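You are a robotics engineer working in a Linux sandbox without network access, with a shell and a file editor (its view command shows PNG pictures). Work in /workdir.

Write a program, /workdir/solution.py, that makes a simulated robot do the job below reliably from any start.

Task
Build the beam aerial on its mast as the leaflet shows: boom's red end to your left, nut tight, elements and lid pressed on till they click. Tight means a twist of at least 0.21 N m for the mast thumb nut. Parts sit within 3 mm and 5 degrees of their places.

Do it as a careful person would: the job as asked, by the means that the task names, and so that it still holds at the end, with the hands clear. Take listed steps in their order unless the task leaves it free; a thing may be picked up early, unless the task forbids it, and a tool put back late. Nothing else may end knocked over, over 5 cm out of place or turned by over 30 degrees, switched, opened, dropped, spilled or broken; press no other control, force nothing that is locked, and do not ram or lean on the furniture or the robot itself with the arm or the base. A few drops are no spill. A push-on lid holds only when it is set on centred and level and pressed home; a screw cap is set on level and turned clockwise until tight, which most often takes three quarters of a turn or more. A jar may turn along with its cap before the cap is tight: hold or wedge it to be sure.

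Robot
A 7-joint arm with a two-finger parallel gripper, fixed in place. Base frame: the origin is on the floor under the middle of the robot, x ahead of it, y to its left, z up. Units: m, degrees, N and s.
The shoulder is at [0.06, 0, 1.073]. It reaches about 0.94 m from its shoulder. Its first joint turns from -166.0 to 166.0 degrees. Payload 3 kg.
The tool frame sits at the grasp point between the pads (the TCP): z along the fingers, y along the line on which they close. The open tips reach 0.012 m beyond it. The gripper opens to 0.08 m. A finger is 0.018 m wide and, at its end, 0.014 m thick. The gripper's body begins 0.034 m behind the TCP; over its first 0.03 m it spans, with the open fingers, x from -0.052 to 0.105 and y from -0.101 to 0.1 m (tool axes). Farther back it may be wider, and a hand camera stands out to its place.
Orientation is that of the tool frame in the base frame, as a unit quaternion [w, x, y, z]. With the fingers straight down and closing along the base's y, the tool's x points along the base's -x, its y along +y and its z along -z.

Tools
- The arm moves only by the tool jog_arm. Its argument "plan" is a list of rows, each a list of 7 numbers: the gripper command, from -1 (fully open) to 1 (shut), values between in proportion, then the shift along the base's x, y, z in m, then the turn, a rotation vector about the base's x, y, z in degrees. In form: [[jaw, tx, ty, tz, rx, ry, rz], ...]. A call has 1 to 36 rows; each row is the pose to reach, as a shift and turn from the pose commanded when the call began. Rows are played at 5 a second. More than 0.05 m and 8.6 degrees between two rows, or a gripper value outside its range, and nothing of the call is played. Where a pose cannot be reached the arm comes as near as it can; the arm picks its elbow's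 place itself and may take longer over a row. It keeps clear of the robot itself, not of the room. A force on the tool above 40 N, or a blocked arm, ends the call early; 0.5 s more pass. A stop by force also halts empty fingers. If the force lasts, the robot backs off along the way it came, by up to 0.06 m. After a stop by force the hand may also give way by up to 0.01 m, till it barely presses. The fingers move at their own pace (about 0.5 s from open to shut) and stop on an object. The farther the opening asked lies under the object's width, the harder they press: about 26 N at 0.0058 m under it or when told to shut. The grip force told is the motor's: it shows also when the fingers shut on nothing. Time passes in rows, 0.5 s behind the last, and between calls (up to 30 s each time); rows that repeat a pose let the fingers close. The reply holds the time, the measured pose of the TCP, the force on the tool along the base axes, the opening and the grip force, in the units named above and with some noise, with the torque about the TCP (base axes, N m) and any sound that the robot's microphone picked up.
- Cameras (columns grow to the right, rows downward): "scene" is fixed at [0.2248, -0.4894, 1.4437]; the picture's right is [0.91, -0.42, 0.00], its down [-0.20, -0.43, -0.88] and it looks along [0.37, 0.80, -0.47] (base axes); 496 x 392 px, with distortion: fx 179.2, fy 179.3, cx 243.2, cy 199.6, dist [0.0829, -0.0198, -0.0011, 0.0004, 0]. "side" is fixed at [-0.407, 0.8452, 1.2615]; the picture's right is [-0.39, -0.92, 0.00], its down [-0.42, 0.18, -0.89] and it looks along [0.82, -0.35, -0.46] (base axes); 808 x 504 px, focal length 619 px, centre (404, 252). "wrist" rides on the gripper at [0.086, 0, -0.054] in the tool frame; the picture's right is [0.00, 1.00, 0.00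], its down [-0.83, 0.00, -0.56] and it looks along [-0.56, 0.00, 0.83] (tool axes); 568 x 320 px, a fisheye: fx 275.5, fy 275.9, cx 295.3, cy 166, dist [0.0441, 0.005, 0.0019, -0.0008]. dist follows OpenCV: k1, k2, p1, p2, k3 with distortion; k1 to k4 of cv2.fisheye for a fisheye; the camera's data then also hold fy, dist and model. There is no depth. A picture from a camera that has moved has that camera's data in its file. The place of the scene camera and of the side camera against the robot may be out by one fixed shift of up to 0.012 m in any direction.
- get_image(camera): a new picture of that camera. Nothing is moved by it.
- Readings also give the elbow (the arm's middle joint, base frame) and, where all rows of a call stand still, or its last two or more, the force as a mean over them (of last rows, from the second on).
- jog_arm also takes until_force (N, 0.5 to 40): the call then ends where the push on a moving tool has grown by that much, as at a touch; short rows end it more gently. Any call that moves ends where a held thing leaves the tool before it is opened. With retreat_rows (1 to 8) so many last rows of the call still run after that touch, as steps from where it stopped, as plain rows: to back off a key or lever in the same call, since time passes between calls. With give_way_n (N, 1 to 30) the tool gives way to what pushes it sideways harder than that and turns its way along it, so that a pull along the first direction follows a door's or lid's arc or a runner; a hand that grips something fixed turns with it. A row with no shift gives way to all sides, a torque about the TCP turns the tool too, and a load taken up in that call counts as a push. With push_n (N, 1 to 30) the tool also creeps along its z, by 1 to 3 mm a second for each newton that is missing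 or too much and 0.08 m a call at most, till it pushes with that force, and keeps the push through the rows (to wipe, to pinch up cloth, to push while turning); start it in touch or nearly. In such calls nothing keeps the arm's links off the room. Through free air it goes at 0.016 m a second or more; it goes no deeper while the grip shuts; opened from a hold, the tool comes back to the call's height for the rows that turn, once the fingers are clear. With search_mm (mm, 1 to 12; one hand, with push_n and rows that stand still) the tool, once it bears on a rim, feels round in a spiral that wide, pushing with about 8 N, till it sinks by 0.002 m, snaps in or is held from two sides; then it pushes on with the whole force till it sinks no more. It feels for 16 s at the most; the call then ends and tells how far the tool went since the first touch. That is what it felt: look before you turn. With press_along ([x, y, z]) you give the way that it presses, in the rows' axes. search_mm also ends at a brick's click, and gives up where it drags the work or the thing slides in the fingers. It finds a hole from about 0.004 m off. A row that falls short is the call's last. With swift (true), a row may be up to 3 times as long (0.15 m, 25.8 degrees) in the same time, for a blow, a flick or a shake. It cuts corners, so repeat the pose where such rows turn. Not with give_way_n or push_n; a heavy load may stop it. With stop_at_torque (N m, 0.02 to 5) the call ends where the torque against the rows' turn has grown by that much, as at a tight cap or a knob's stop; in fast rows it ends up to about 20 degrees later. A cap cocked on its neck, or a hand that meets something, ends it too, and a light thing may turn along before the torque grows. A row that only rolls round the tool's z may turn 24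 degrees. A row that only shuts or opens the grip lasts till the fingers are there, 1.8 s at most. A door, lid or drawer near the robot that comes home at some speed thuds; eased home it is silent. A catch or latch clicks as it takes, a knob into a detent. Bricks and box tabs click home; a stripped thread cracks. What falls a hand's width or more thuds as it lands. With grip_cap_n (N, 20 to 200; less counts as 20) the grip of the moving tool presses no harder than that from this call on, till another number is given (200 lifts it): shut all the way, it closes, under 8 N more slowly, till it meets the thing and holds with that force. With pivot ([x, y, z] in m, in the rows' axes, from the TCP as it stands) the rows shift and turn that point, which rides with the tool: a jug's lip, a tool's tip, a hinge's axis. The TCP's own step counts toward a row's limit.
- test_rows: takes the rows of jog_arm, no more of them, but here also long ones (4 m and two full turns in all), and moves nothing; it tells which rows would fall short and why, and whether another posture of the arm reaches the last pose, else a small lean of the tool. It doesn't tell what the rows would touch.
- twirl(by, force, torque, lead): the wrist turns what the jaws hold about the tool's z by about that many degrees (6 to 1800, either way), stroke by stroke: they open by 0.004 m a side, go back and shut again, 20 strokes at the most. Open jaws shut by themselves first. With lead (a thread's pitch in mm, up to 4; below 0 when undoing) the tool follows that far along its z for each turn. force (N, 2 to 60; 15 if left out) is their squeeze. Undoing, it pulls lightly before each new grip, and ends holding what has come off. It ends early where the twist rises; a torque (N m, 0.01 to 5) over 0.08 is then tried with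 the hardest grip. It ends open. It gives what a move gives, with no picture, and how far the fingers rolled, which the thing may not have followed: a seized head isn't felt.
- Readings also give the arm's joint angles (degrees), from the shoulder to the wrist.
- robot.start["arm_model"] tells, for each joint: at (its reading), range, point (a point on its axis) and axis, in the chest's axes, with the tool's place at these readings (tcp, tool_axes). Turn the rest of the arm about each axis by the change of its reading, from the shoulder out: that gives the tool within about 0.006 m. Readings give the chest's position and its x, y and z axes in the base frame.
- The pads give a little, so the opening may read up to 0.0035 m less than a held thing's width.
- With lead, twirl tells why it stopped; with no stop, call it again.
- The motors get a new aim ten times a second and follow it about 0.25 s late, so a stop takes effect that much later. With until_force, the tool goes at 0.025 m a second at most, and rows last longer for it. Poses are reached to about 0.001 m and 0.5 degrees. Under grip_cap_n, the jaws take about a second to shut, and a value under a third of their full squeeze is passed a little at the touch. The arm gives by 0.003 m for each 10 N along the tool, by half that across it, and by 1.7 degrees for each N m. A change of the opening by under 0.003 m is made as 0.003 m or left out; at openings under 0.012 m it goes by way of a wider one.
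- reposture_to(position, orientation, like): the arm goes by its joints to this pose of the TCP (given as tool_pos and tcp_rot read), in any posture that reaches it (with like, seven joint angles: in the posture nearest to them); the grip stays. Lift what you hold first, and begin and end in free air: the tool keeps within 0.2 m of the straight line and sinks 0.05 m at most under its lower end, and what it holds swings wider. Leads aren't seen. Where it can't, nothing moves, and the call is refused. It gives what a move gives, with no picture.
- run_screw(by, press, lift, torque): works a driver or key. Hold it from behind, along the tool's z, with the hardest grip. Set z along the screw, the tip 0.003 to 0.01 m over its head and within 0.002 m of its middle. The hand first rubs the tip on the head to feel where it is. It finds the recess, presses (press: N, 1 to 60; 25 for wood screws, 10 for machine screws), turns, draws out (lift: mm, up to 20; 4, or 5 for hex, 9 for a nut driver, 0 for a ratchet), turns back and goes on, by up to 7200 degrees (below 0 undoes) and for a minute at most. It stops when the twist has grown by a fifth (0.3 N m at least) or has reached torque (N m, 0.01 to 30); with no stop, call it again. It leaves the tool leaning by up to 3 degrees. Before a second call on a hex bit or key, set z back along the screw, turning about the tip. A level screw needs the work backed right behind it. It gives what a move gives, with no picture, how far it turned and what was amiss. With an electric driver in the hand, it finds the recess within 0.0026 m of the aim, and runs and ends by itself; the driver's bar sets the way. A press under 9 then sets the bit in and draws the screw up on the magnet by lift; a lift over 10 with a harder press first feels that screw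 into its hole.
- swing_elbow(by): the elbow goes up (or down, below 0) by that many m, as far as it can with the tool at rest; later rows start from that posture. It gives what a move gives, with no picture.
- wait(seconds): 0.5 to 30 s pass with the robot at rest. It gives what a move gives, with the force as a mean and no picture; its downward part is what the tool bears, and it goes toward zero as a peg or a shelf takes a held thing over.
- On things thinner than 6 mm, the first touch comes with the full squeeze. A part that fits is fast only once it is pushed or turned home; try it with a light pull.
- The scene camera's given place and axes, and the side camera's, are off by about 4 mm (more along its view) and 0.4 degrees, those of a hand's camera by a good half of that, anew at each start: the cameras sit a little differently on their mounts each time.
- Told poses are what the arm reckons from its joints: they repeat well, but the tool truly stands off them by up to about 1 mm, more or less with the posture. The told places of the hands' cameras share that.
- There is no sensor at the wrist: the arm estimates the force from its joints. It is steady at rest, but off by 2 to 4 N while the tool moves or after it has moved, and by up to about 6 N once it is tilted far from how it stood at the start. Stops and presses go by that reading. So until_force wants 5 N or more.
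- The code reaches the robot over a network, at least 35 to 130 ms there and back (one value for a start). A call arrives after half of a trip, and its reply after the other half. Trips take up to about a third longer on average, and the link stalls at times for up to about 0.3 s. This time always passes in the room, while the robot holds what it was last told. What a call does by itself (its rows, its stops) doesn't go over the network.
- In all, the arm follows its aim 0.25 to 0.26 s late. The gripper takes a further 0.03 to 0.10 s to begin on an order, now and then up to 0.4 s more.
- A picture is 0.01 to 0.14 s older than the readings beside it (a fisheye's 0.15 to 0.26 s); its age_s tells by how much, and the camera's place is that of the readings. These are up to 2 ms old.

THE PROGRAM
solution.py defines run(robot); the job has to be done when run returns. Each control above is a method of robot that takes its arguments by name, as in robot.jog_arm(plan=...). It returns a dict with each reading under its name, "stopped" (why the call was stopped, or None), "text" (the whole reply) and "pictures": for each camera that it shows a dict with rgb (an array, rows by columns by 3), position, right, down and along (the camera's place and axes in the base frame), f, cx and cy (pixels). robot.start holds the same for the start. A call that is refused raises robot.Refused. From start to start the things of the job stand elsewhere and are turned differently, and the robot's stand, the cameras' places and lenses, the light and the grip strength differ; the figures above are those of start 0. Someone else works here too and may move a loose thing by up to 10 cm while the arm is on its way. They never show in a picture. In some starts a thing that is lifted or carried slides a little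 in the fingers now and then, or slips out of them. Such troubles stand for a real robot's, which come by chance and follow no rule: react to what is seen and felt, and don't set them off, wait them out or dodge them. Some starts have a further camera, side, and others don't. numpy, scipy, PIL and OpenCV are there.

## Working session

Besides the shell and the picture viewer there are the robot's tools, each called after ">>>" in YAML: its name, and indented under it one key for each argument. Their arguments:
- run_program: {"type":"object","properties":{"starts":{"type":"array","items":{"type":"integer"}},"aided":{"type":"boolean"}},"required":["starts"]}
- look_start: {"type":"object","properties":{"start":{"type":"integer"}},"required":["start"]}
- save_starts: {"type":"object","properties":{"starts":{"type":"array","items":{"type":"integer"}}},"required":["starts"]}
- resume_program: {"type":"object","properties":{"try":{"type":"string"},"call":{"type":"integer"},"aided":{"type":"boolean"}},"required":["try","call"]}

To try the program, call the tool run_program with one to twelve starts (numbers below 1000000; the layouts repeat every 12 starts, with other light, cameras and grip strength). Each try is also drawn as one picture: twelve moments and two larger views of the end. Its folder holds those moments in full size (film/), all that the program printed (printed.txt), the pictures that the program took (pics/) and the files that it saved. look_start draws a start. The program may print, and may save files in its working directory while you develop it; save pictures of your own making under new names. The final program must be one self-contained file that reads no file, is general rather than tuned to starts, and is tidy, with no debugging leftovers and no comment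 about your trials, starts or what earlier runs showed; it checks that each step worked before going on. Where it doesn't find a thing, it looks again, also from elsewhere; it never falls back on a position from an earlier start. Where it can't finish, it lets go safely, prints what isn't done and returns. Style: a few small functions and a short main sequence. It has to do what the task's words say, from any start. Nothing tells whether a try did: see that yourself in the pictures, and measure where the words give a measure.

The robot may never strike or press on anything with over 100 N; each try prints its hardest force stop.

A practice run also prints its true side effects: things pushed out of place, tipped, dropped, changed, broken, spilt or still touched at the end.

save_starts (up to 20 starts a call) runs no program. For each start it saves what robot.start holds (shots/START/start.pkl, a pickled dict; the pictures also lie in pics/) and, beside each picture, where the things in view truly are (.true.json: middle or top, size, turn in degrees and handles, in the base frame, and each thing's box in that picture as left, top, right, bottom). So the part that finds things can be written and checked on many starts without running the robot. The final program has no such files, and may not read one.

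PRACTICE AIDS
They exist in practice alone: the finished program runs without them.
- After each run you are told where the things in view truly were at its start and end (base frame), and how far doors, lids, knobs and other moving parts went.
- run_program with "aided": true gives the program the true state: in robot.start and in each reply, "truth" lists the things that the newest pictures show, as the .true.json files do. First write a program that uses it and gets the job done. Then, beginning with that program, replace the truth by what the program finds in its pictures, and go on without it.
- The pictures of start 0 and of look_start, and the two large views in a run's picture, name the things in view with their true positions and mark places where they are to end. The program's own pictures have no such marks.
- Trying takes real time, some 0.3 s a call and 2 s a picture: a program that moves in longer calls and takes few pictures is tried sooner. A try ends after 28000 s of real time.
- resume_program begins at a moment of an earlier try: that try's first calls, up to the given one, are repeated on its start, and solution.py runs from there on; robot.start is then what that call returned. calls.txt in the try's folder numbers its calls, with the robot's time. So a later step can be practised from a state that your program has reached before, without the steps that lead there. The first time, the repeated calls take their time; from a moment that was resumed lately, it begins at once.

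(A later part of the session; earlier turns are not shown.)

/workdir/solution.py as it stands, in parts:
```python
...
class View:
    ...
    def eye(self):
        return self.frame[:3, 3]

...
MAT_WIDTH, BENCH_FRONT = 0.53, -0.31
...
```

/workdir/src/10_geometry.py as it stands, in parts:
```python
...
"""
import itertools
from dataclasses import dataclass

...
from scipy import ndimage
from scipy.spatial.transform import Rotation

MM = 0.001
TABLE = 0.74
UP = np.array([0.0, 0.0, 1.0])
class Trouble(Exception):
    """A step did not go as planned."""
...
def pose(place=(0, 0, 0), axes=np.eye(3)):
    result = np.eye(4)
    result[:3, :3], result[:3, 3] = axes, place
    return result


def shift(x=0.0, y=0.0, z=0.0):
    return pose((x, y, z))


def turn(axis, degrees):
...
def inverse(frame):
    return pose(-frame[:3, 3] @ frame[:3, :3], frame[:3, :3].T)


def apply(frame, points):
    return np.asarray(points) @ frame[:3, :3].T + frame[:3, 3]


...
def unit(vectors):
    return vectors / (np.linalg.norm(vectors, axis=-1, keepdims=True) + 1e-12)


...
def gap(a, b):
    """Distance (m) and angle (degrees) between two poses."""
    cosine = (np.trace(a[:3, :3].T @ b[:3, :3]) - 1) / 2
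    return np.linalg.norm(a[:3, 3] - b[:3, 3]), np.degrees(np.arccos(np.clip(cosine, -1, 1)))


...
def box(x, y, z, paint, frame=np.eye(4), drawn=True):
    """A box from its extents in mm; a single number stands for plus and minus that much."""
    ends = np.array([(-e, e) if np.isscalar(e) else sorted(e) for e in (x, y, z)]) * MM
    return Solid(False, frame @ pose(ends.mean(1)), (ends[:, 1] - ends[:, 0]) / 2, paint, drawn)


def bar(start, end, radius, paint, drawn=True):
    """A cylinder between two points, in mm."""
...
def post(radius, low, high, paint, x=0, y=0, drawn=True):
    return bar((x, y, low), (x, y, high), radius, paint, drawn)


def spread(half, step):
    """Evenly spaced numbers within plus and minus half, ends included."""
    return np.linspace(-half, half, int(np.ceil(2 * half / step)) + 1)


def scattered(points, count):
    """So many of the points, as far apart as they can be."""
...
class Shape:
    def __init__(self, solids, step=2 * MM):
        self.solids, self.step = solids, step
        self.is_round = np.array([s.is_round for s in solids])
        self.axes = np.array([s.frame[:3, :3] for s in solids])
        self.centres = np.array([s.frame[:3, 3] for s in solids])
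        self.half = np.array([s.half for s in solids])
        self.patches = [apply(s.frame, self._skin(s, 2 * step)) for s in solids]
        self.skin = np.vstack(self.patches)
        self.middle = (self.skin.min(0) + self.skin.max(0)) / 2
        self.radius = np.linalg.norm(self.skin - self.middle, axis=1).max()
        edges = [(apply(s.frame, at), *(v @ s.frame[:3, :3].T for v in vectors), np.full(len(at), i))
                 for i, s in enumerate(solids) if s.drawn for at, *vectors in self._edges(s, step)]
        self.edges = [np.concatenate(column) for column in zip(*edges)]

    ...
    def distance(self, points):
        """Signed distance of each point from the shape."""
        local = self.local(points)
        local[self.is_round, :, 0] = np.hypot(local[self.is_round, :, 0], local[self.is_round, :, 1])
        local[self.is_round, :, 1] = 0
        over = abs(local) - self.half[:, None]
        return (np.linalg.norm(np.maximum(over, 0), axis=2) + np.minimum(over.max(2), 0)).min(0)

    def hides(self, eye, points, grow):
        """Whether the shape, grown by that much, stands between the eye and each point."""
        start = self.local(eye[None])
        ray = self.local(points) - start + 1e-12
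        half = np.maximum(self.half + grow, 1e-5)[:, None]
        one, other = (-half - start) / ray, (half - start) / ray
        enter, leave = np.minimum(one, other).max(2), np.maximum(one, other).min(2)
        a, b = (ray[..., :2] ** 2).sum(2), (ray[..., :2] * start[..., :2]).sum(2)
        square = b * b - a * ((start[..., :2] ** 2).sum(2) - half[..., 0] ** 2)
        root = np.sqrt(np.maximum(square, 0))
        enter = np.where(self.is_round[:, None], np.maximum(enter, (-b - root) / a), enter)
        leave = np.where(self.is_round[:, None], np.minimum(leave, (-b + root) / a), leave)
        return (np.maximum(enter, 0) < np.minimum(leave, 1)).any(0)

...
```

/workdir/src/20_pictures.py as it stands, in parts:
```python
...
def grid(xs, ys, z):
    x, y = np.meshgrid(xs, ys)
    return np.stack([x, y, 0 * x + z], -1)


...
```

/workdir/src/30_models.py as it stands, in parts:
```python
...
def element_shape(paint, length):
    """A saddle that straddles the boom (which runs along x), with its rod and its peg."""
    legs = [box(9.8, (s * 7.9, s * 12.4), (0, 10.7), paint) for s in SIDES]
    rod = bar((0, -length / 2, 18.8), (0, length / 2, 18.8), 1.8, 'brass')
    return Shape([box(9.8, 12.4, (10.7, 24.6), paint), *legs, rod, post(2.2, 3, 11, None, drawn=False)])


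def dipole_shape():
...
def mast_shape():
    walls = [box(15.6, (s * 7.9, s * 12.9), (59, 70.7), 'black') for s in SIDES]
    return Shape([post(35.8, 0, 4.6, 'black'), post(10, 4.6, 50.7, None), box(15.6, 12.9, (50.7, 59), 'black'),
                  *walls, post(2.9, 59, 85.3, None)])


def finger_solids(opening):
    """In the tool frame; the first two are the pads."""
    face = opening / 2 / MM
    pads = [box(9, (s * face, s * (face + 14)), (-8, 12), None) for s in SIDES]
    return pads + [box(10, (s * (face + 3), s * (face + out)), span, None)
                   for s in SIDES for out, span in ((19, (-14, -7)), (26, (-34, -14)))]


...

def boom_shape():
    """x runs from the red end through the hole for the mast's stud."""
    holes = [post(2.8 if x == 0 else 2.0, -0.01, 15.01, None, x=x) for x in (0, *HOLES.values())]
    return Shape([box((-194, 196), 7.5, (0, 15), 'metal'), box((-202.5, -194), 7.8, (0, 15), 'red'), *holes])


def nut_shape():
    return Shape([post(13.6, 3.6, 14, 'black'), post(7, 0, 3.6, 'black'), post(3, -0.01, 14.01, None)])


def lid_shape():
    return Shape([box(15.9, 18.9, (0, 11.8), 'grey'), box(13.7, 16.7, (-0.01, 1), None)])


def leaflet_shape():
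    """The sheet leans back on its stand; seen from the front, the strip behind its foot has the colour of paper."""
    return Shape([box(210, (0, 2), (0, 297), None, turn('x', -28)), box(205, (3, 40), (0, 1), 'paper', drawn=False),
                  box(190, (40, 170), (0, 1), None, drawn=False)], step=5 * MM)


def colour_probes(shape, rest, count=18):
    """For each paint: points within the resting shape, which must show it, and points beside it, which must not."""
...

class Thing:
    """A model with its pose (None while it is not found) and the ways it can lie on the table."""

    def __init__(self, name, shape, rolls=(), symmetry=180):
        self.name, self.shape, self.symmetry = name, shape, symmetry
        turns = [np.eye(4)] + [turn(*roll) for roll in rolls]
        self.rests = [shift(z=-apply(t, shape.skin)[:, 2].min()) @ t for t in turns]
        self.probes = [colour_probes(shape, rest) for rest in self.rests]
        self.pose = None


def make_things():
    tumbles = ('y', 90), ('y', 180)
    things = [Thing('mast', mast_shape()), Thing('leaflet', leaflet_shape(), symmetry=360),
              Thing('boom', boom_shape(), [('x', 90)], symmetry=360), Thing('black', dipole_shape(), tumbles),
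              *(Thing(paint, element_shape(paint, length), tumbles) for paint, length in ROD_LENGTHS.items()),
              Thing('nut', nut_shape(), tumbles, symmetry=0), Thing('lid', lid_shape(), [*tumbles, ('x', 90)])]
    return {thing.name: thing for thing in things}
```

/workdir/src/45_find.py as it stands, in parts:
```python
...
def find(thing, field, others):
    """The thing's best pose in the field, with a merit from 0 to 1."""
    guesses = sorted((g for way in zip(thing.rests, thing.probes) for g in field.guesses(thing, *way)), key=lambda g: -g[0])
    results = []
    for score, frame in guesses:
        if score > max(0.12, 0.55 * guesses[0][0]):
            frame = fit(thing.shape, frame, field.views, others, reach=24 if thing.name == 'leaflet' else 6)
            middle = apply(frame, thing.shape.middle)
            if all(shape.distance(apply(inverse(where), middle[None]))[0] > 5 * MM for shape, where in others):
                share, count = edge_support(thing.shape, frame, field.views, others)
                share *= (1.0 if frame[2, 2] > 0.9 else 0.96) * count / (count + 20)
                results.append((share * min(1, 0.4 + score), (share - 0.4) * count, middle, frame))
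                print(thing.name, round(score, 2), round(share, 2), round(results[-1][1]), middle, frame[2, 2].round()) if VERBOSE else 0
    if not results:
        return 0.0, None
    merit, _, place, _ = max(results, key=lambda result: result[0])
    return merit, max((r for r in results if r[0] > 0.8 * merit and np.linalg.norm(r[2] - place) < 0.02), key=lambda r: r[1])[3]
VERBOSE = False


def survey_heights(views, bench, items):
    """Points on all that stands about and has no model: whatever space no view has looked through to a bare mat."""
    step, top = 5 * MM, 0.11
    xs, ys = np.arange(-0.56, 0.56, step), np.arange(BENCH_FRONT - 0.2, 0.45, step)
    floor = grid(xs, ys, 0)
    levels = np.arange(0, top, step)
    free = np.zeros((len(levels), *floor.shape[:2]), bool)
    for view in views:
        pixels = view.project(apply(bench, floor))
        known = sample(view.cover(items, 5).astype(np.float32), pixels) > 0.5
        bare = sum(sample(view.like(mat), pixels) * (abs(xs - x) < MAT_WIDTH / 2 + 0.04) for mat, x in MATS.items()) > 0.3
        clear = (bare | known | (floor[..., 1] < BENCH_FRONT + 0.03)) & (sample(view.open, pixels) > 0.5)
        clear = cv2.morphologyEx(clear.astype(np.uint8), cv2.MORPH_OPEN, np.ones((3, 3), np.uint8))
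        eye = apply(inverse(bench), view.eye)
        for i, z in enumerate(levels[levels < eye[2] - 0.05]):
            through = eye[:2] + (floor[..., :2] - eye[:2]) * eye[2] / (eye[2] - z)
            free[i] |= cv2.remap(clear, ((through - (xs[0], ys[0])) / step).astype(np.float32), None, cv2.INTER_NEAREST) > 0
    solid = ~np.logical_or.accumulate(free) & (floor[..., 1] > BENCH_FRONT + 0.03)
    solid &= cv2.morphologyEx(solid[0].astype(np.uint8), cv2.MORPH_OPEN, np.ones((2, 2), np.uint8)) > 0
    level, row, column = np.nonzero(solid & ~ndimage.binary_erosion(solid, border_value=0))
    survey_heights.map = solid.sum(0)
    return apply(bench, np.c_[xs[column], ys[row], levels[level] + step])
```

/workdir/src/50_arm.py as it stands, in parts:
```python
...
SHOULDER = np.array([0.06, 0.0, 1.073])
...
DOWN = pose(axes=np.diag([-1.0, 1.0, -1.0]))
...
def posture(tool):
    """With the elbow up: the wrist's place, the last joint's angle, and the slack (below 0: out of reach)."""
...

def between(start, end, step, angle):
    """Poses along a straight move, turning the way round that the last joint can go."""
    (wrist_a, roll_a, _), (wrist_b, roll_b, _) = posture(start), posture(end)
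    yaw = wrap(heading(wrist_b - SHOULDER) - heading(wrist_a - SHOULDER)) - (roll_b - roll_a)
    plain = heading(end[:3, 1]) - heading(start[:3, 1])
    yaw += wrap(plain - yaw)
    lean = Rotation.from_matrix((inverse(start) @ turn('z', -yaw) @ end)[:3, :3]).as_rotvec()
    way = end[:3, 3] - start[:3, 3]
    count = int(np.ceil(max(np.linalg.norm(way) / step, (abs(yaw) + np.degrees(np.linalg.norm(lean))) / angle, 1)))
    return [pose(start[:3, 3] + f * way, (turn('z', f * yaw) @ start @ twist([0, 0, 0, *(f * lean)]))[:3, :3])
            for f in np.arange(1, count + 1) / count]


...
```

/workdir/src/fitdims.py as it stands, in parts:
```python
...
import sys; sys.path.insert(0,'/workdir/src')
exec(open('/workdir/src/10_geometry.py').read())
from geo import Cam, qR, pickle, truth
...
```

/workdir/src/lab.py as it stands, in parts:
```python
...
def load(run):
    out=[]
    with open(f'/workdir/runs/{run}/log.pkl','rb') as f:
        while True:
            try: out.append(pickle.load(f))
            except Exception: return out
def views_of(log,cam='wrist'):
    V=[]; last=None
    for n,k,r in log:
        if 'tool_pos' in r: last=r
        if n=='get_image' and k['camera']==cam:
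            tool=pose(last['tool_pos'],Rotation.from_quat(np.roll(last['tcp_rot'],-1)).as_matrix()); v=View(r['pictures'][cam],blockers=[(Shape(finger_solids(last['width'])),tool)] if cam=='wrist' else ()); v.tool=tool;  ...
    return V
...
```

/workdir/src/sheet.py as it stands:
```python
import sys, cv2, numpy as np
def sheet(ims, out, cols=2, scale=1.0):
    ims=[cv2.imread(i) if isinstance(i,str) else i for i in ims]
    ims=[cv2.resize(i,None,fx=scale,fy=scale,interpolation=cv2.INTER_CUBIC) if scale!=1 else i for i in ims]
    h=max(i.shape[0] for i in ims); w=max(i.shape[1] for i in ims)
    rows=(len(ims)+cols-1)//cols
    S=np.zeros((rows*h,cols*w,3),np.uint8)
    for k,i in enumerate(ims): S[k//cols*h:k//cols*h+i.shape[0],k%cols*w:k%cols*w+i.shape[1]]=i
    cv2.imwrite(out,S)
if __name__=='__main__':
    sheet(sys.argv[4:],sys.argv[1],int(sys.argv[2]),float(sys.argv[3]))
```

View /workdir/start0/pics/000_side.png

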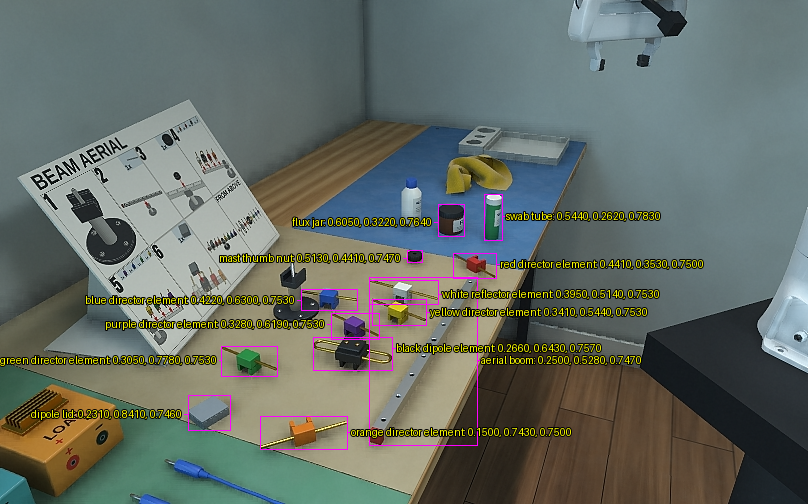

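```bash
cd /workdir && export OMP_NUM_THREADS=1 OPENBLAS_NUM_THREADS=1 && cat > /tmp/lay.py <<'E'
exec(open('/workdir/src/lab.py').read())
ims=[]
things=make_things()
col={'mast':(0,0,0),'leaflet':(200,200,200),'boom':(150,150,150),'black':(60,60,60),'white':(255,255,255),'red':(0,0,255),'orange':(0,128,255),'yellow':(0,255,255),'green':(0,200,0),'blue':(255,0,0),'purple':(200,0,200),'nut':(0,0,0),'lid':(180,160,140)}
for i in range(12):
    bench,M,cast,P,H=pickle.load(open(f'v/world{i}.pkl','rb'))
    im=np.full((330,520,3),(150,190,210),np.uint8); B=inverse(bench)
    def px(p): q=apply(B,p); return np.c_[260+q[:,0]*550,150-q[:,1]*550].astype(int)
    for q in px(H[H[:,2]>TABLE+.02]): cv2.circle(im,tuple(map(int,q)),1,(100,130,100),-1)
    for n,T in P.items():
        for q in px(apply(T,things[n].shape.skin)): cv2.circle(im,tuple(map(int,q)),0,col[n],-1)
        if T[2,2]<.9: cv2.circle(im,tuple(map(int,px(T[None,:3,3])[0])),14,(0,0,0),1)
    s=px(SHOULDER[None])[0]
    for r in (.7,.8): cv2.circle(im,tuple(map(int,s)),int(r*550),(255,0,0),1)
    cv2.putText(im,f'{i} sh {apply(B,SHOULDER)[:2].round(2)}',(5,15),0,.5,(0,0,0))
    ims.append(im)
cv2.imwrite('/tmp/lay.png',np.vstack([np.hstack(ims[k:k+3]) for k in range(0,12,3)]))
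E
python3 /tmp/lay.py
```

```text
(no output)
```

View /tmp/lay.png

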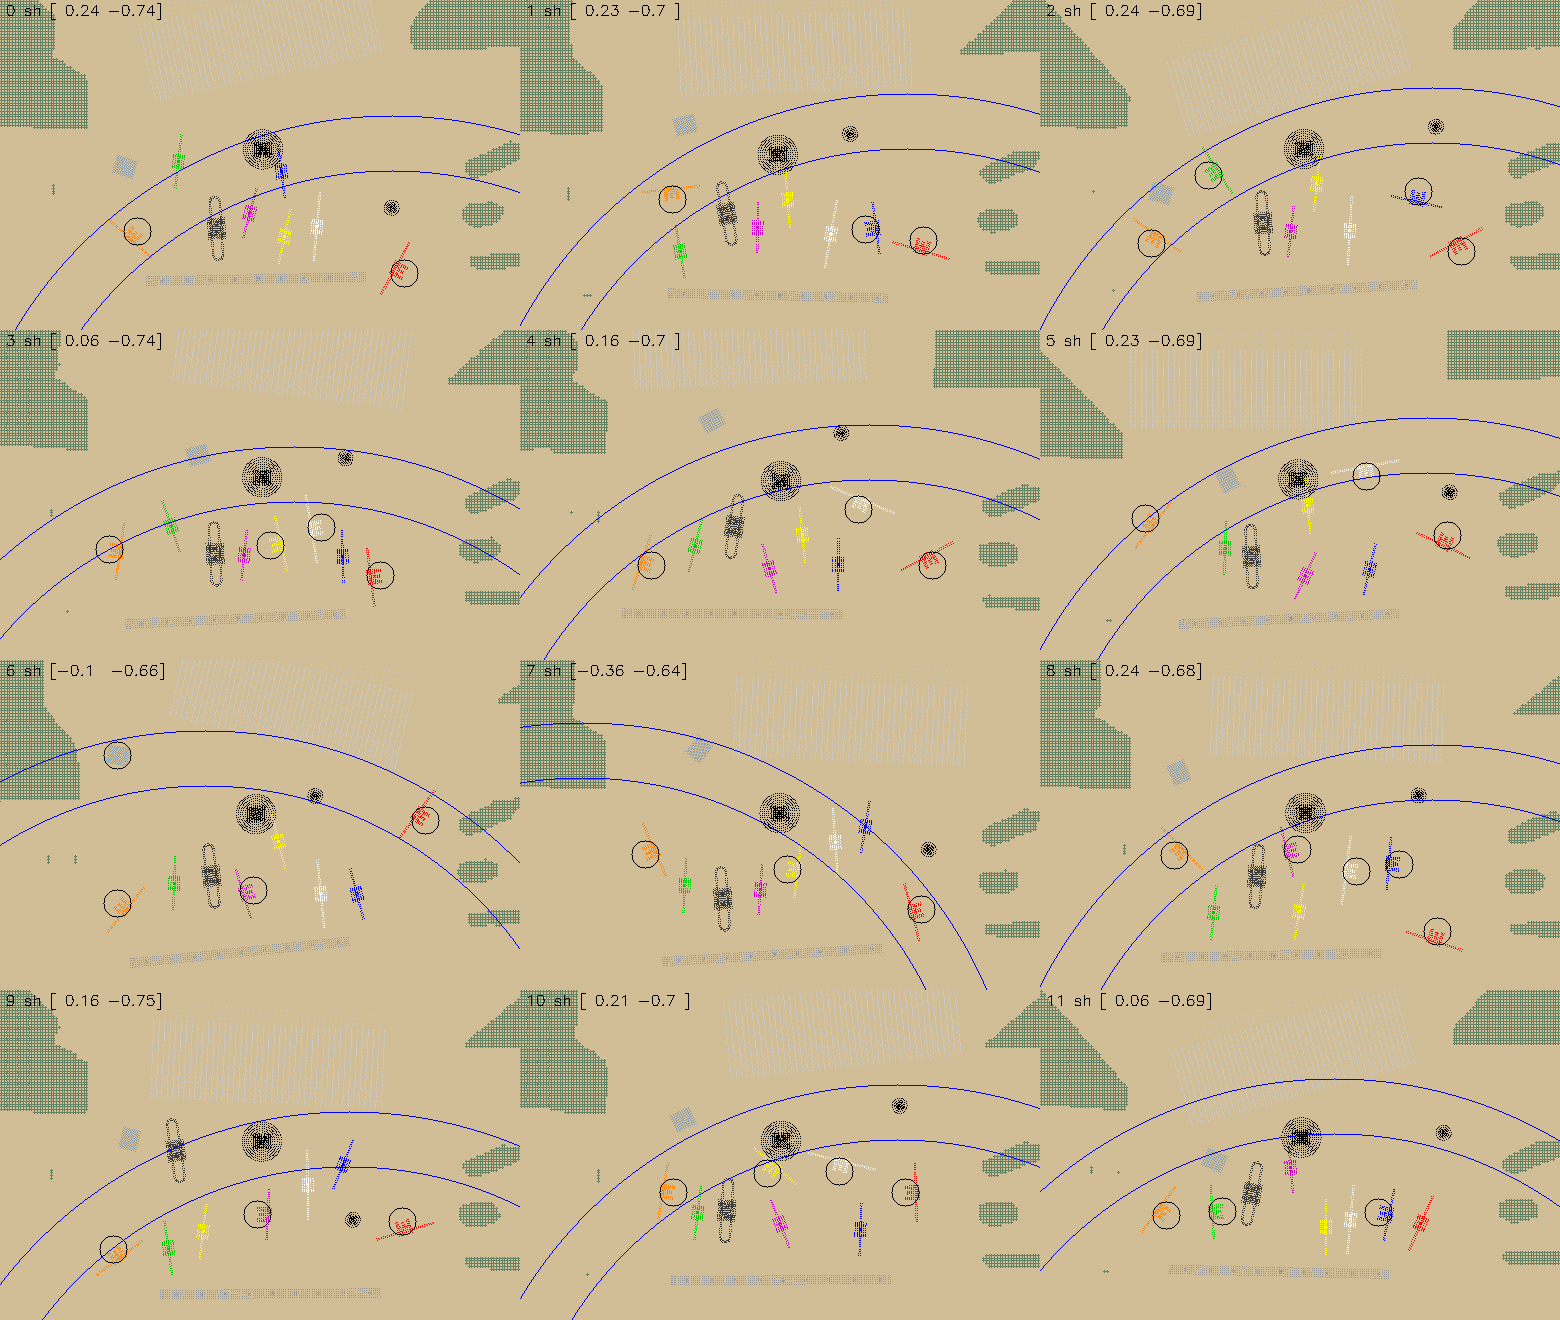

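```bash
cd /workdir && export OMP_NUM_THREADS=1 OPENBLAS_NUM_THREADS=1 && python3 --version && python3 - <<'E'
import re
def sub(f,a,b,n=1):
    s=open(f).read(); assert a in s,(f,a); open(f,'w').write(s.replace(a,b,n))
sub('src/10_geometry.py','import itertools\n','import functools\nimport itertools\n')
sub('src/10_geometry.py','from scipy.spatial.transform','from scipy.spatial import cKDTree\nfrom scipy.spatial.transform')
sub('src/10_geometry.py','''        self.middle = (self.skin.min(0) + self.skin.max(0)) / 2
''','''        self.middle, self.extent = (self.skin.min(0) + self.skin.max(0)) / 2, np.ptp(self.skin, axis=0) / 2
''')
sub('src/10_geometry.py','''    def hides(self''','''    def nearest(self, points, most=20 * MM):
        """The distance to the nearest of the points, up to so much."""
        return self.distance(points[(abs(points - self.middle) < self.extent + most).all(1)]).min(initial=most)

    def hides(self''')
s=open('src/30_models.py').read()
a=s.index('def finger_solids'); b=s.index('def boom_shape')
s=s[:a]+'''@functools.cache
def finger_shape(face):
    """In the tool frame, with the pads that many mm from the middle."""
    pads = [box(9, (s * face, s * (face + 14)), (-8, 12), None) for s in SIDES]
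    return Shape(pads + [box(10, (s * (face + 3), s * (face + out)), span, None)
                         for s in SIDES for out, span in ((19, (-14, -7)), (26, (-34, -14)))], step=10 * MM)


def fingers(opening):
    return finger_shape(round(opening / 2 / MM, 1))


PALM = Shape([box(24, 102, (-46, -34), None), box(32, 102, (-130, -46), None), box((-52, -29), 17, (-84, -44), None),
              box((0, 70), (-95, 0), (-155, -110), None), post(48, -270, -105, None),
              box(15, 14, 12, None, shift(0.0915, 0, -0.066) @ turn('y', -34)), bar((85, 0, -72), (30, 0, -93), 8, None)],
             step=15 * MM)
HOLES = {'white': -174.4, 'black': -128.5, 'red': -85.8, 'orange': -41.9,
         'yellow': 41.8, 'green': 83.8, 'blue': 130, 'purple': 177.4}
ROD_LENGTHS = {'white': 124, 'red': 106, 'orange': 103, 'yellow': 100, 'green': 97, 'blue': 94, 'purple': 91}


'''+s[b:]
s=s.replace("box((-194, 196), 7.5","box((-194, 195), 7.5")
a=s.index('class Thing')
s=s[:a]+'''class Thing:
    """A model, the ways it can lie on the table, its seat on its host, and its pose (None while it is not found)."""

    def __init__(self, name, shape, rolls=(), symmetry=180, host=None, seat=(0, 0, 0), sink=0):
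        self.name, self.shape, self.symmetry = name, shape, symmetry
        self.host, self.offset, self.sink = host, pose(np.array(seat) * MM), sink * MM
        turns = [np.eye(4)] + [turn(*roll) for roll in rolls]
        self.rests = [shift(z=-apply(t, shape.skin)[:, 2].min()) @ t for t in turns]
        self.probes = [colour_probes(shape, rest) for rest in self.rests]
        self.pose, self.is_loose = None, host is not None

    @property
    def seat(self):
        """Where it will be, or is, in the aerial."""
        return self.host.seat @ self.offset if self.is_loose else self.pose

    @property
    def rest(self):
        """The number of the way it lies."""
        return int(np.argmax([rest[2, :3] @ self.pose[2, :3] for rest in self.rests]))


def make_things():
    """All that has a model; the parts stand in the leaflet's order."""
    tumbles = ('y', 90), ('y', 180)
    mast = Thing('mast', mast_shape())
    boom = Thing('boom', boom_shape(), [('x', 90)], 360, mast, (0, 0, 59))
    nut = Thing('nut', nut_shape(), tumbles, 0, boom, (0, 0, 15), sink=1)
    elements = {paint: Thing(paint, dipole_shape() if paint == 'black' else element_shape(paint, ROD_LENGTHS[paint]),
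                             tumbles, 180, boom, (x, 0, 4.3), sink=11) for paint, x in HOLES.items()}
    lid = Thing('lid', lid_shape(), [*tumbles, ('x', 90)], 180, elements['black'], (0, 0, 24.9))
    things = mast, Thing('leaflet', leaflet_shape(), symmetry=360), boom, nut, *elements.values(), lid
    return {thing.name: thing for thing in things}
'''
open('src/30_models.py','w').write(s)
sub('src/lab.py',"Shape(finger_solids(last['width']))","fingers(last['width'])")
s=open('src/45_find.py').read()
s=s.replace("""                print(thing.name, round(score, 2), round(share, 2), round(results[-1][1]), middle, frame[2, 2].round()) if VERBOSE else 0
""","").replace("VERBOSE = False\n","").replace("    survey_heights.map = solid.sum(0)\n","")
s=s.replace("share *= (1.0 if frame[2, 2] > 0.9 else 0.96) * count / (count + 20)","share *= np.interp(frame[2, 2], (-1, 0, 1), (0.85, 0.96, 1)) * count / (count + 20)")
s=s.replace("xs, ys = np.arange(-0.56, 0.56, step), np.arange(BENCH_FRONT - 0.2, 0.45, step)","xs, ys = np.arange(-0.56, 0.56, step), np.arange(BENCH_FRONT - 0.2, 0.45, step)")
s=s.replace("""    level, row, column = np.nonzero(solid & ~ndimage.binary_erosion(solid, border_value=0))
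""","""    solid = ndimage.binary_dilation(solid & (abs(xs) < 0.5) & (floor[..., 1] < 0.25), np.ones((1, 3, 3)))[1::2, ::2, ::2]
    level, row, column = 2 * np.array(np.nonzero(solid & ~ndimage.binary_erosion(solid)))
""").replace("levels[level] + step])","levels[level] + 2 * step])")
open('src/45_find.py','w').write(s)
E
cat > src/55_plan.py <<'E'


# ---------------------------------------------------------------- grips and room for the hand

PALM_MARGIN = 4 * MM
STANDOFF = 45 * MM
SEAT = -1


@dataclass
class Grip:
    """The tool's pose in the thing's frame, the width between the pads, and the area (mm²) that each pad bears on."""
    tool: np.ndarray
    width: float
    area: float


def lowest(tool, opening):
    """The height of the hand's lowest point; the palm counts with its margin."""
    return min(apply(tool, fingers(opening).skin)[:, 2].min(), apply(tool, PALM.skin)[:, 2].min() - PALM_MARGIN)


@functools.cache
def flanks(thing):
    """For each way to pinch the thing: a frame amid it, the width, and maps of what the pads meet and what juts out."""
    size = np.r_[thing.shape.half[0, :2], (thing.shape.half[0, 2] + thing.shape.centres[0, 2]) / 2]
    plane = grid(spread(30 * MM, MM), spread(30 * MM, MM), 0).reshape(-1, 3)[:, (0, 2, 1)]
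    ways = [turn('z', a) for a in range(0, 360, 90 if thing.symmetry else 30)] + [turn('x', a) for a in (-90, 90)]
    found = []
    for way, x in itertools.product(ways, (-30 * MM, 30 * MM) if thing.name == 'boom' else (0,)):
        frame = shift(x, 0, size[2]) @ way @ DOWN
        half = np.linalg.norm(frame[:3, 1] * size)
        inner, outer = (np.array([thing.shape.distance(apply(frame, plane + (0, s * (half + out), 0))) for s in SIDES])
                        for out in (-0.5 * MM, 2.5 * MM))
        if half < 30 * MM:
            found.append((frame, 2 * half, plane[inner.max(0) < 0], plane[outer.min(0) < 1.5 * MM]))
    return found


@functools.cache
def grips(thing, *rests):
    """Grips that keep the hand off the table with the thing in any of these rests, or off its host in its seat."""
    floors = [shift(z=-thing.sink) if rest == SEAT else thing.rests[rest] for rest in rests]
    is_twirled = thing.name == 'nut' and SEAT in rests
    sides = np.arange(-12, 13, 2)[:, None] * MM * (not is_twirled)
    found = []
    for (frame, width, face, jut), angle in itertools.product(flanks(thing), range(0, 1 if is_twirled else 360, 5)):
        tools = [floor @ frame @ turn('y', angle) for floor in floors]
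        if any(abs(tool[2, 1]) > 0.1 or tool[2, 2] > -0.4 for tool in tools):
            continue
        face, jut = (apply(turn('y', -angle), points) for points in (face, jut))
        depths = np.where(abs(jut[:, 0] - sides) < 9.5 * MM, jut[:, 2] - 12.5 * MM, 0).min(1, keepdims=True, initial=0)
        for tool in tools:
            depths = np.minimum(depths, (lowest(tool, width) + sides * tool[2, 0] - 2 * MM) / -tool[2, 2])
        areas = ((abs(face[:, 0] - sides) < 9 * MM) & (abs(face[:, 2] - depths - 2 * MM) < 10 * MM)).sum(1)
        best = np.argmax(areas * (1 - abs(sides[:, 0]) / (60 * MM)))
        tool = frame @ turn('y', angle) @ shift(sides[best, 0], 0, depths[best, 0])
        if areas[best] >= 45 and PALM.nearest(apply(inverse(tool), thing.shape.skin)) > PALM_MARGIN:
            found.append(Grip(tool, width, areas[best]))
    return found


class Scene:
    """What stands about, as points."""

    def __init__(self, items, clutter):
        self.points = np.vstack([clutter, *(apply(frame, shape.skin) for shape, frame in items)])

    def room(self, tool, opening, load=None):
        """How far hand, wrist and load (a shape and its pose in the tool) stay from everything; below 0 if out of reach."""
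        wrist, _, slack = posture(tool)
        if slack < 0 or wrist[2] < TABLE + 0.08:
            return -1.0
        local = apply(inverse(tool), self.points)
        room = min(fingers(opening).nearest(local), PALM.nearest(local) - PALM_MARGIN,
                   np.sqrt(((self.points - wrist) ** 2).sum(1).min()) - 0.09)
        return min(room, load[0].nearest(apply(inverse(load[1]), local))) if load else room

    def way_out(self, tool, opening, ways, load=None):
        """The first of the ways (lists of shifts) along which the hand gets away and then up; None if there is none."""
        least = min(self.room(tool, opening, load) - 0.5 * MM, 2 * MM)
        for way in ways:
            corners = [np.zeros(3), *way, way[-1] + 0.08 * UP]
            shifts = (s for a, b in zip(corners, corners[1:]) for s in np.linspace(a, b, 2 + int(np.linalg.norm(b - a) / 0.015))[1:])
            if all(self.room(pose(s) @ tool, opening, load) >= least for s in shifts):
                return way

    def route(self, start, goal, opening, load):
        """Poses from start to goal through free air, as low as is safe."""
        def eased(tool, height):
            low = min(lowest(tool, opening), apply(tool @ load[1], load[0].skin)[:, 2].min() if load else np.inf)
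            return within_reach(shift(z=max(0, TABLE + height - low)) @ tool)

        def room(height):
            return min(self.room(tool, opening, load) for tool in paths[height][1:-1] or [goal])

        line = [start, *between(start, goal, 0.025, 6.5)]
        paths = {height: [eased(tool, height) for tool in line] for height in (0.05, 0.08, 0.11, 0.14, 0.18, 0.24)}
        return [*paths[next((height for height in paths if room(height) > 10 * MM), None) or max(paths, key=room)], goal]


@dataclass
class Stance:
    """The hand at a thing: how wide it opens there, and its ways out, empty and loaded."""
    opening: float
    cost: float
    empty: list
    loaded: list


def stance(scene, thing, frame, grip, least, lifts):
    """The stance at the thing in that pose, with the least room asked for; None if there is none."""
    tool = frame @ grip.tool
    slack = posture(tool)[2]
    if slack < 0.1 or scene.room(tool, grip.width + 3.6 * MM) < least:
        return None
    room, opening = max((min(play, scene.room(tool, grip.width + 2 * play)), grip.width + 2 * play)
                        for play in (1.8 * MM, 3 * MM, 5 * MM, 7 * MM))
    back, inward = -STANDOFF * tool[:3, 2], 0.07 * unit((SHOULDER - tool[:3, 3]) * (1, 1, 0))
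    ways = [[STANDOFF * UP], [back], [2 * back], [0.01 * UP, 0.01 * UP + inward]]
    empty = room >= least and scene.way_out(tool, opening, ways[1:3])
    loaded = empty and (scene.way_out(tool, grip.width, ways, (thing.shape, inverse(grip.tool))) if lifts
                        else scene.way_out(tool, grip.width, ways[:1]))
    if loaded:
        return Stance(opening, 3 * max(0, 0.6 - slack) + 3 * max(0, 1 - room / (5 * MM)), empty, loaded)


def awkwardness(grip, *frames):
    """What speaks against a grip before anything around it is looked at: a lean, a wrist far round, little hold."""
    tools = [frame @ grip.tool for frame in frames]
    return 150 / grip.area + sum(np.arccos(-tool[2, 2].clip(-1, 1)) * 1.5 + abs(posture(tool)[1]) / 400 for tool in tools)
E
cat > src/57_moves.py <<'E'


# ---------------------------------------------------------------- choosing the next move

@dataclass
class Move:
    """Take the thing with that grip and bring it to the goal, which is its seat or a place on the table."""
    thing: Thing
    grip: Grip
    goal: np.ndarray
    mounts: bool
    pick: Stance
    place: Stance


class Planner:
    def __init__(self, things, bench, clutter):
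        self.things, self.bench, self.clutter = things, bench, clutter
        self.todo = [thing for thing in things.values() if thing.is_loose]

    def scene(self, without=None, seated=(), loose=True):
        """All but one thing; some may be taken as seated already, and the loose ones may be left out."""
        return Scene([(t.shape, t.seat if t in seated else t.pose) for t in self.things.values()
                      if t is not without and (t in seated or t.pose is not None and (loose or not t.is_loose))], self.clutter)

    @staticmethod
    def picker(scene, thing, frame, least):
        """A function that gives the stance for picking the thing up with a grip, and remembers it."""
        known = {}

        def pick(grip):
            if id(grip) not in known:
                known[id(grip)] = stance(scene, thing, frame, grip, least, True)
            return known[id(grip)]
        return pick

    @staticmethod
    def transfer(scene, thing, start, pick, choices, goals, least):
        """The best move of the thing to one of the goals; None if there is none."""
        best, best_cost = None, np.inf
        options = ((awkwardness(grip, start, goal), grip, goal) for grip in choices for goal in goals)
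        for cost, grip, goal in sorted(options, key=lambda option: option[0]):
            place = cost < best_cost and pick(grip) and cost + pick(grip).cost < best_cost \
                and stance(scene, thing, goal, grip, least, False)
            if place and cost + pick(grip).cost + place.cost < best_cost:
                best, best_cost = Move(thing, grip, goal, False, pick(grip), place), cost + pick(grip).cost + place.cost
        return best

    def mounting(self, scene, thing, start, least):
        seats = [thing.seat @ turn('z', yaw) for yaw in range(0, 360, thing.symmetry or 60)]
        choices = [grip for grip in grips(thing, 0, SEAT) if grip.area > 150 or thing.name == 'nut']
        move = self.transfer(scene, thing, start, self.picker(scene, thing, start, least), choices, seats, 0.3 * MM)
        if move:
            move.mounts = True
        return move

    def spots(self, scene, thing, rest):
        """Poses on the table for the thing in that rest, the roomiest and handiest first."""
        tree, found = cKDTree(scene.points[:, :2]), []
        places = apply(self.bench, grid(np.arange(-0.3, 0.34, 0.015), np.arange(-0.27, 0, 0.015), 0).reshape(-1, 3))
        far = np.linalg.norm((places - SHOULDER)[:, :2], axis=1)
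        merit = -np.linalg.norm(places - thing.pose[:3, 3], axis=1) - 8 * np.maximum(abs(far - 0.55) - 0.12, 0)
        for yaw in range(0, 360, 30):
            lying = pose(axes=self.bench[:3, :3]) @ turn('z', yaw) @ thing.rests[rest]
            footprint = places[:, None] + scattered(apply(lying, thing.shape.skin) * (1, 1, 0), 16)
            room = tree.query(footprint[..., :2], distance_upper_bound=0.04)[0].min(1).clip(0, 0.04)
            scores = np.where((room > 8 * MM) & (apply(inverse(self.bench), footprint)[..., 1].min(1) > BENCH_FRONT),
                              merit + room / 0.04, -np.inf)
            while scores.max() > -np.inf:
                i = scores.argmax()
                found.append((scores[i], pose(places[i]) @ lying))
                scores[np.linalg.norm(places - places[i], axis=1) < 0.04] = -np.inf
        return [frame for _, frame in sorted(found, key=lambda spot: -spot[0])]

    def regrip(self, thing, least):
        """A move to a place on the table that suits the thing better: rolled towards upright if it can be."""
        def righter(rest):
            return 1 if rest == 2 else 0

        now, then = self.scene(thing), self.scene(thing, self.todo[:self.todo.index(thing)])
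        both = Scene([], np.vstack([now.points, then.points]))
        pick = self.picker(now, thing, thing.pose, least)
        for rest in dict.fromkeys((righter(thing.rest), thing.rest)):
            choices = [grip for grip in grips(thing, thing.rest, rest) if pick(grip)]
            for goal in self.spots(both, thing, rest)[:150] if choices else ():
                move = self.transfer(now, thing, thing.pose, pick, choices, [goal], 3 * MM)
                if move and (any(map(self.picker(then, thing, goal, 4 * MM), grips(thing, rest, righter(rest)))) if rest
                             else self.mounting(then, thing, goal, 4 * MM)):
                    return move

    def next_move(self):
        """Clear away a later part that the next one would shut in, else mount the next, else bring that nearer."""
        thing, *later = self.todo
        after = self.scene(seated=[thing], loose=False) if later else None
        shut_in = [other for other in later if other.pose is not None
                   and not any(map(self.picker(after, other, other.pose, 4 * MM), grips(other, other.rest)))]
        for other, least in itertools.product(shut_in, (3 * MM, 0.5 * MM)):
            if move := self.regrip(other, least):
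                return move
        for least in (3 * MM, 0.5 * MM):
            if move := (thing.rest == 0 and self.mounting(self.scene(thing), thing, thing.pose, least)
                        or self.regrip(thing, least)):
                return move
        near = [other for other in later if other.pose is not None and gap(other.pose, thing.pose)[0] < 0.13]
        for other in sorted(near, key=lambda other: gap(other.pose, thing.pose)[0]):
            if move := self.regrip(other, 0.5 * MM):
                return move
        raise Trouble(f'the hand cannot get at the {thing.name} part')
E
python3 - <<'E'
s=open('/workdir/src/50_arm.py').read()
s=s.replace('''def between(start''','''def within_reach(tool):
    """The pose, drawn in towards the shoulder as far as the arm needs."""
    inward = 0.01 * unit((SHOULDER - tool[:3, 3]) * (1, 1, 0))
    return next((p for p in (pose(i * inward) @ tool for i in range(25)) if posture(p)[2] > 0.05), tool)


def between(start''')
open('/workdir/src/50_arm.py','w').write(s)
E
cat > /tmp/g.py <<'E'
exec(open('/workdir/src/lab.py').read())
T=make_things()
for n,r in (('red',(0,SEAT)),('red',(1,0)),('red',(2,1)),('red',(1,1)),('nut',(0,SEAT)),('nut',(1,0)),('nut',(2,1)),('lid',(0,SEAT)),('lid',(1,0)),('lid',(2,1)),('black',(1,0)),('black',(0,SEAT)),('boom',(0,SEAT))):
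    t0=time.time(); G=grips(T[n],*r); print(n,r,len(G),round(time.time()-t0,2))
    for g in (G if len(G)<9 else G[::len(G)//3]):
        a=T[n].rests[r[0]]@g.tool
        print('    w',round(g.width*1e3,1),'area',g.area,'tcp',(g.tool[:3,3]*1e3).round(1),'tilt',round(np.degrees(np.arcsin(a[2,0]))))
E
python3 /tmp/g.py
```

```text
Python 3.13.15
red (0, -1) 64 0.06
    w 24.8 area 54 tcp [ 0.   0.  33.8] tilt 0
    w 19.6 area 153 tcp [ 0.   4.4 27.9] tilt 30
    w 24.8 area 46 tcp [10.6 -0.  30.7] tilt -30
    w 19.6 area 199 tcp [ 0.   1.2 25.7] tilt -5
red (1, 0) 4 0.01
    w 24.8 area 47 tcp [-8.7  0.  32. ] tilt 50
    w 24.8 area 46 tcp [-13.7   0.   28.4] tilt 55
    w 24.8 area 61 tcp [-15.8   0.   23.4] tilt -35
    w 24.8 area 49 tcp [-11.2   0.   30.3] tilt -30
red (2, 1) 4 0.01
    w 24.8 area 100 tcp [-12.9   0.    0.8] tilt 55
    w 24.8 area 75 tcp [-9.   0.  -4.4] tilt 60
    w 24.8 area 47 tcp [-8.7  0.  -7.4] tilt -40
    w 24.8 area 77 tcp [-13.6   0.   -0.1] tilt -35
red (1, 1) 74 0.02
    w 24.8 area 137 tcp [-12.9   0.    5.7] tilt -35
    w 24.8 area 253 tcp [-5.6  0.   7.2] tilt -10
    w 24.6 area 82 tcp [-6.1  5.8 12.3] tilt 15
    w 24.6 area 81 tcp [ -7.  -12.7  12.3] tilt 45
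nut (0, -1) 12 0.04
    w 27.2 area 77 tcp [ 0.  0. 15.] tilt 0
    w 27.2 area 77 tcp [ 0.  0. 15.] tilt 0
    w 27.2 area 77 tcp [ 0.  0. 15.] tilt 0
nut (1, 0) 0 0.01
nut (2, 1) 0 0.01
lid (0, -1) 68 0.03
    w 37.8 area 171 tcp [ 2.  0. 14.] tilt 0
    w 31.8 area 110 tcp [ 0.   5.  16.7] tilt 25
    w 37.8 area 71 tcp [-10.8   0.   17.6] tilt 50
    w 31.8 area 142 tcp [ 0.   1.7 15.4] tilt -10
lid (1, 0) 2 0.01
    w 37.8 area 80 tcp [-13.3   0.   16.9] tilt 60
    w 37.8 area 45 tcp [-17.    0.   17.5] tilt -40
lid (2, 1) 2 0.01
    w 37.8 area 45 tcp [-17.    0.   -5.8] tilt 50
    w 37.8 area 80 tcp [-13.3   0.   -5.1] tilt -30
black (1, 0) 1 0.12
    w 37.4 area 64 tcp [-3.3  0.  32. ] tilt 50
black (0, -1) 68 0.02
    w 37.4 area 57 tcp [ 2.   0.  33.9] tilt 0
    w 31.4 area 162 tcp [ 0.   7.1 27.7] tilt 25
    w 37.4 area 100 tcp [-1.8  0.  29.6] tilt 50
    w 31.4 area 191 tcp [ 0.   2.5 26.4] tilt -10
boom (0, -1) 48 0.18
    w 15.0 area 247 tcp [-28.   0.  14.] tilt 0
    w 15.0 area 191 tcp [33.2  0.  16.4] tilt 20
    w 15.0 area 191 tcp [-26.8  -0.   16.4] tilt -20
```

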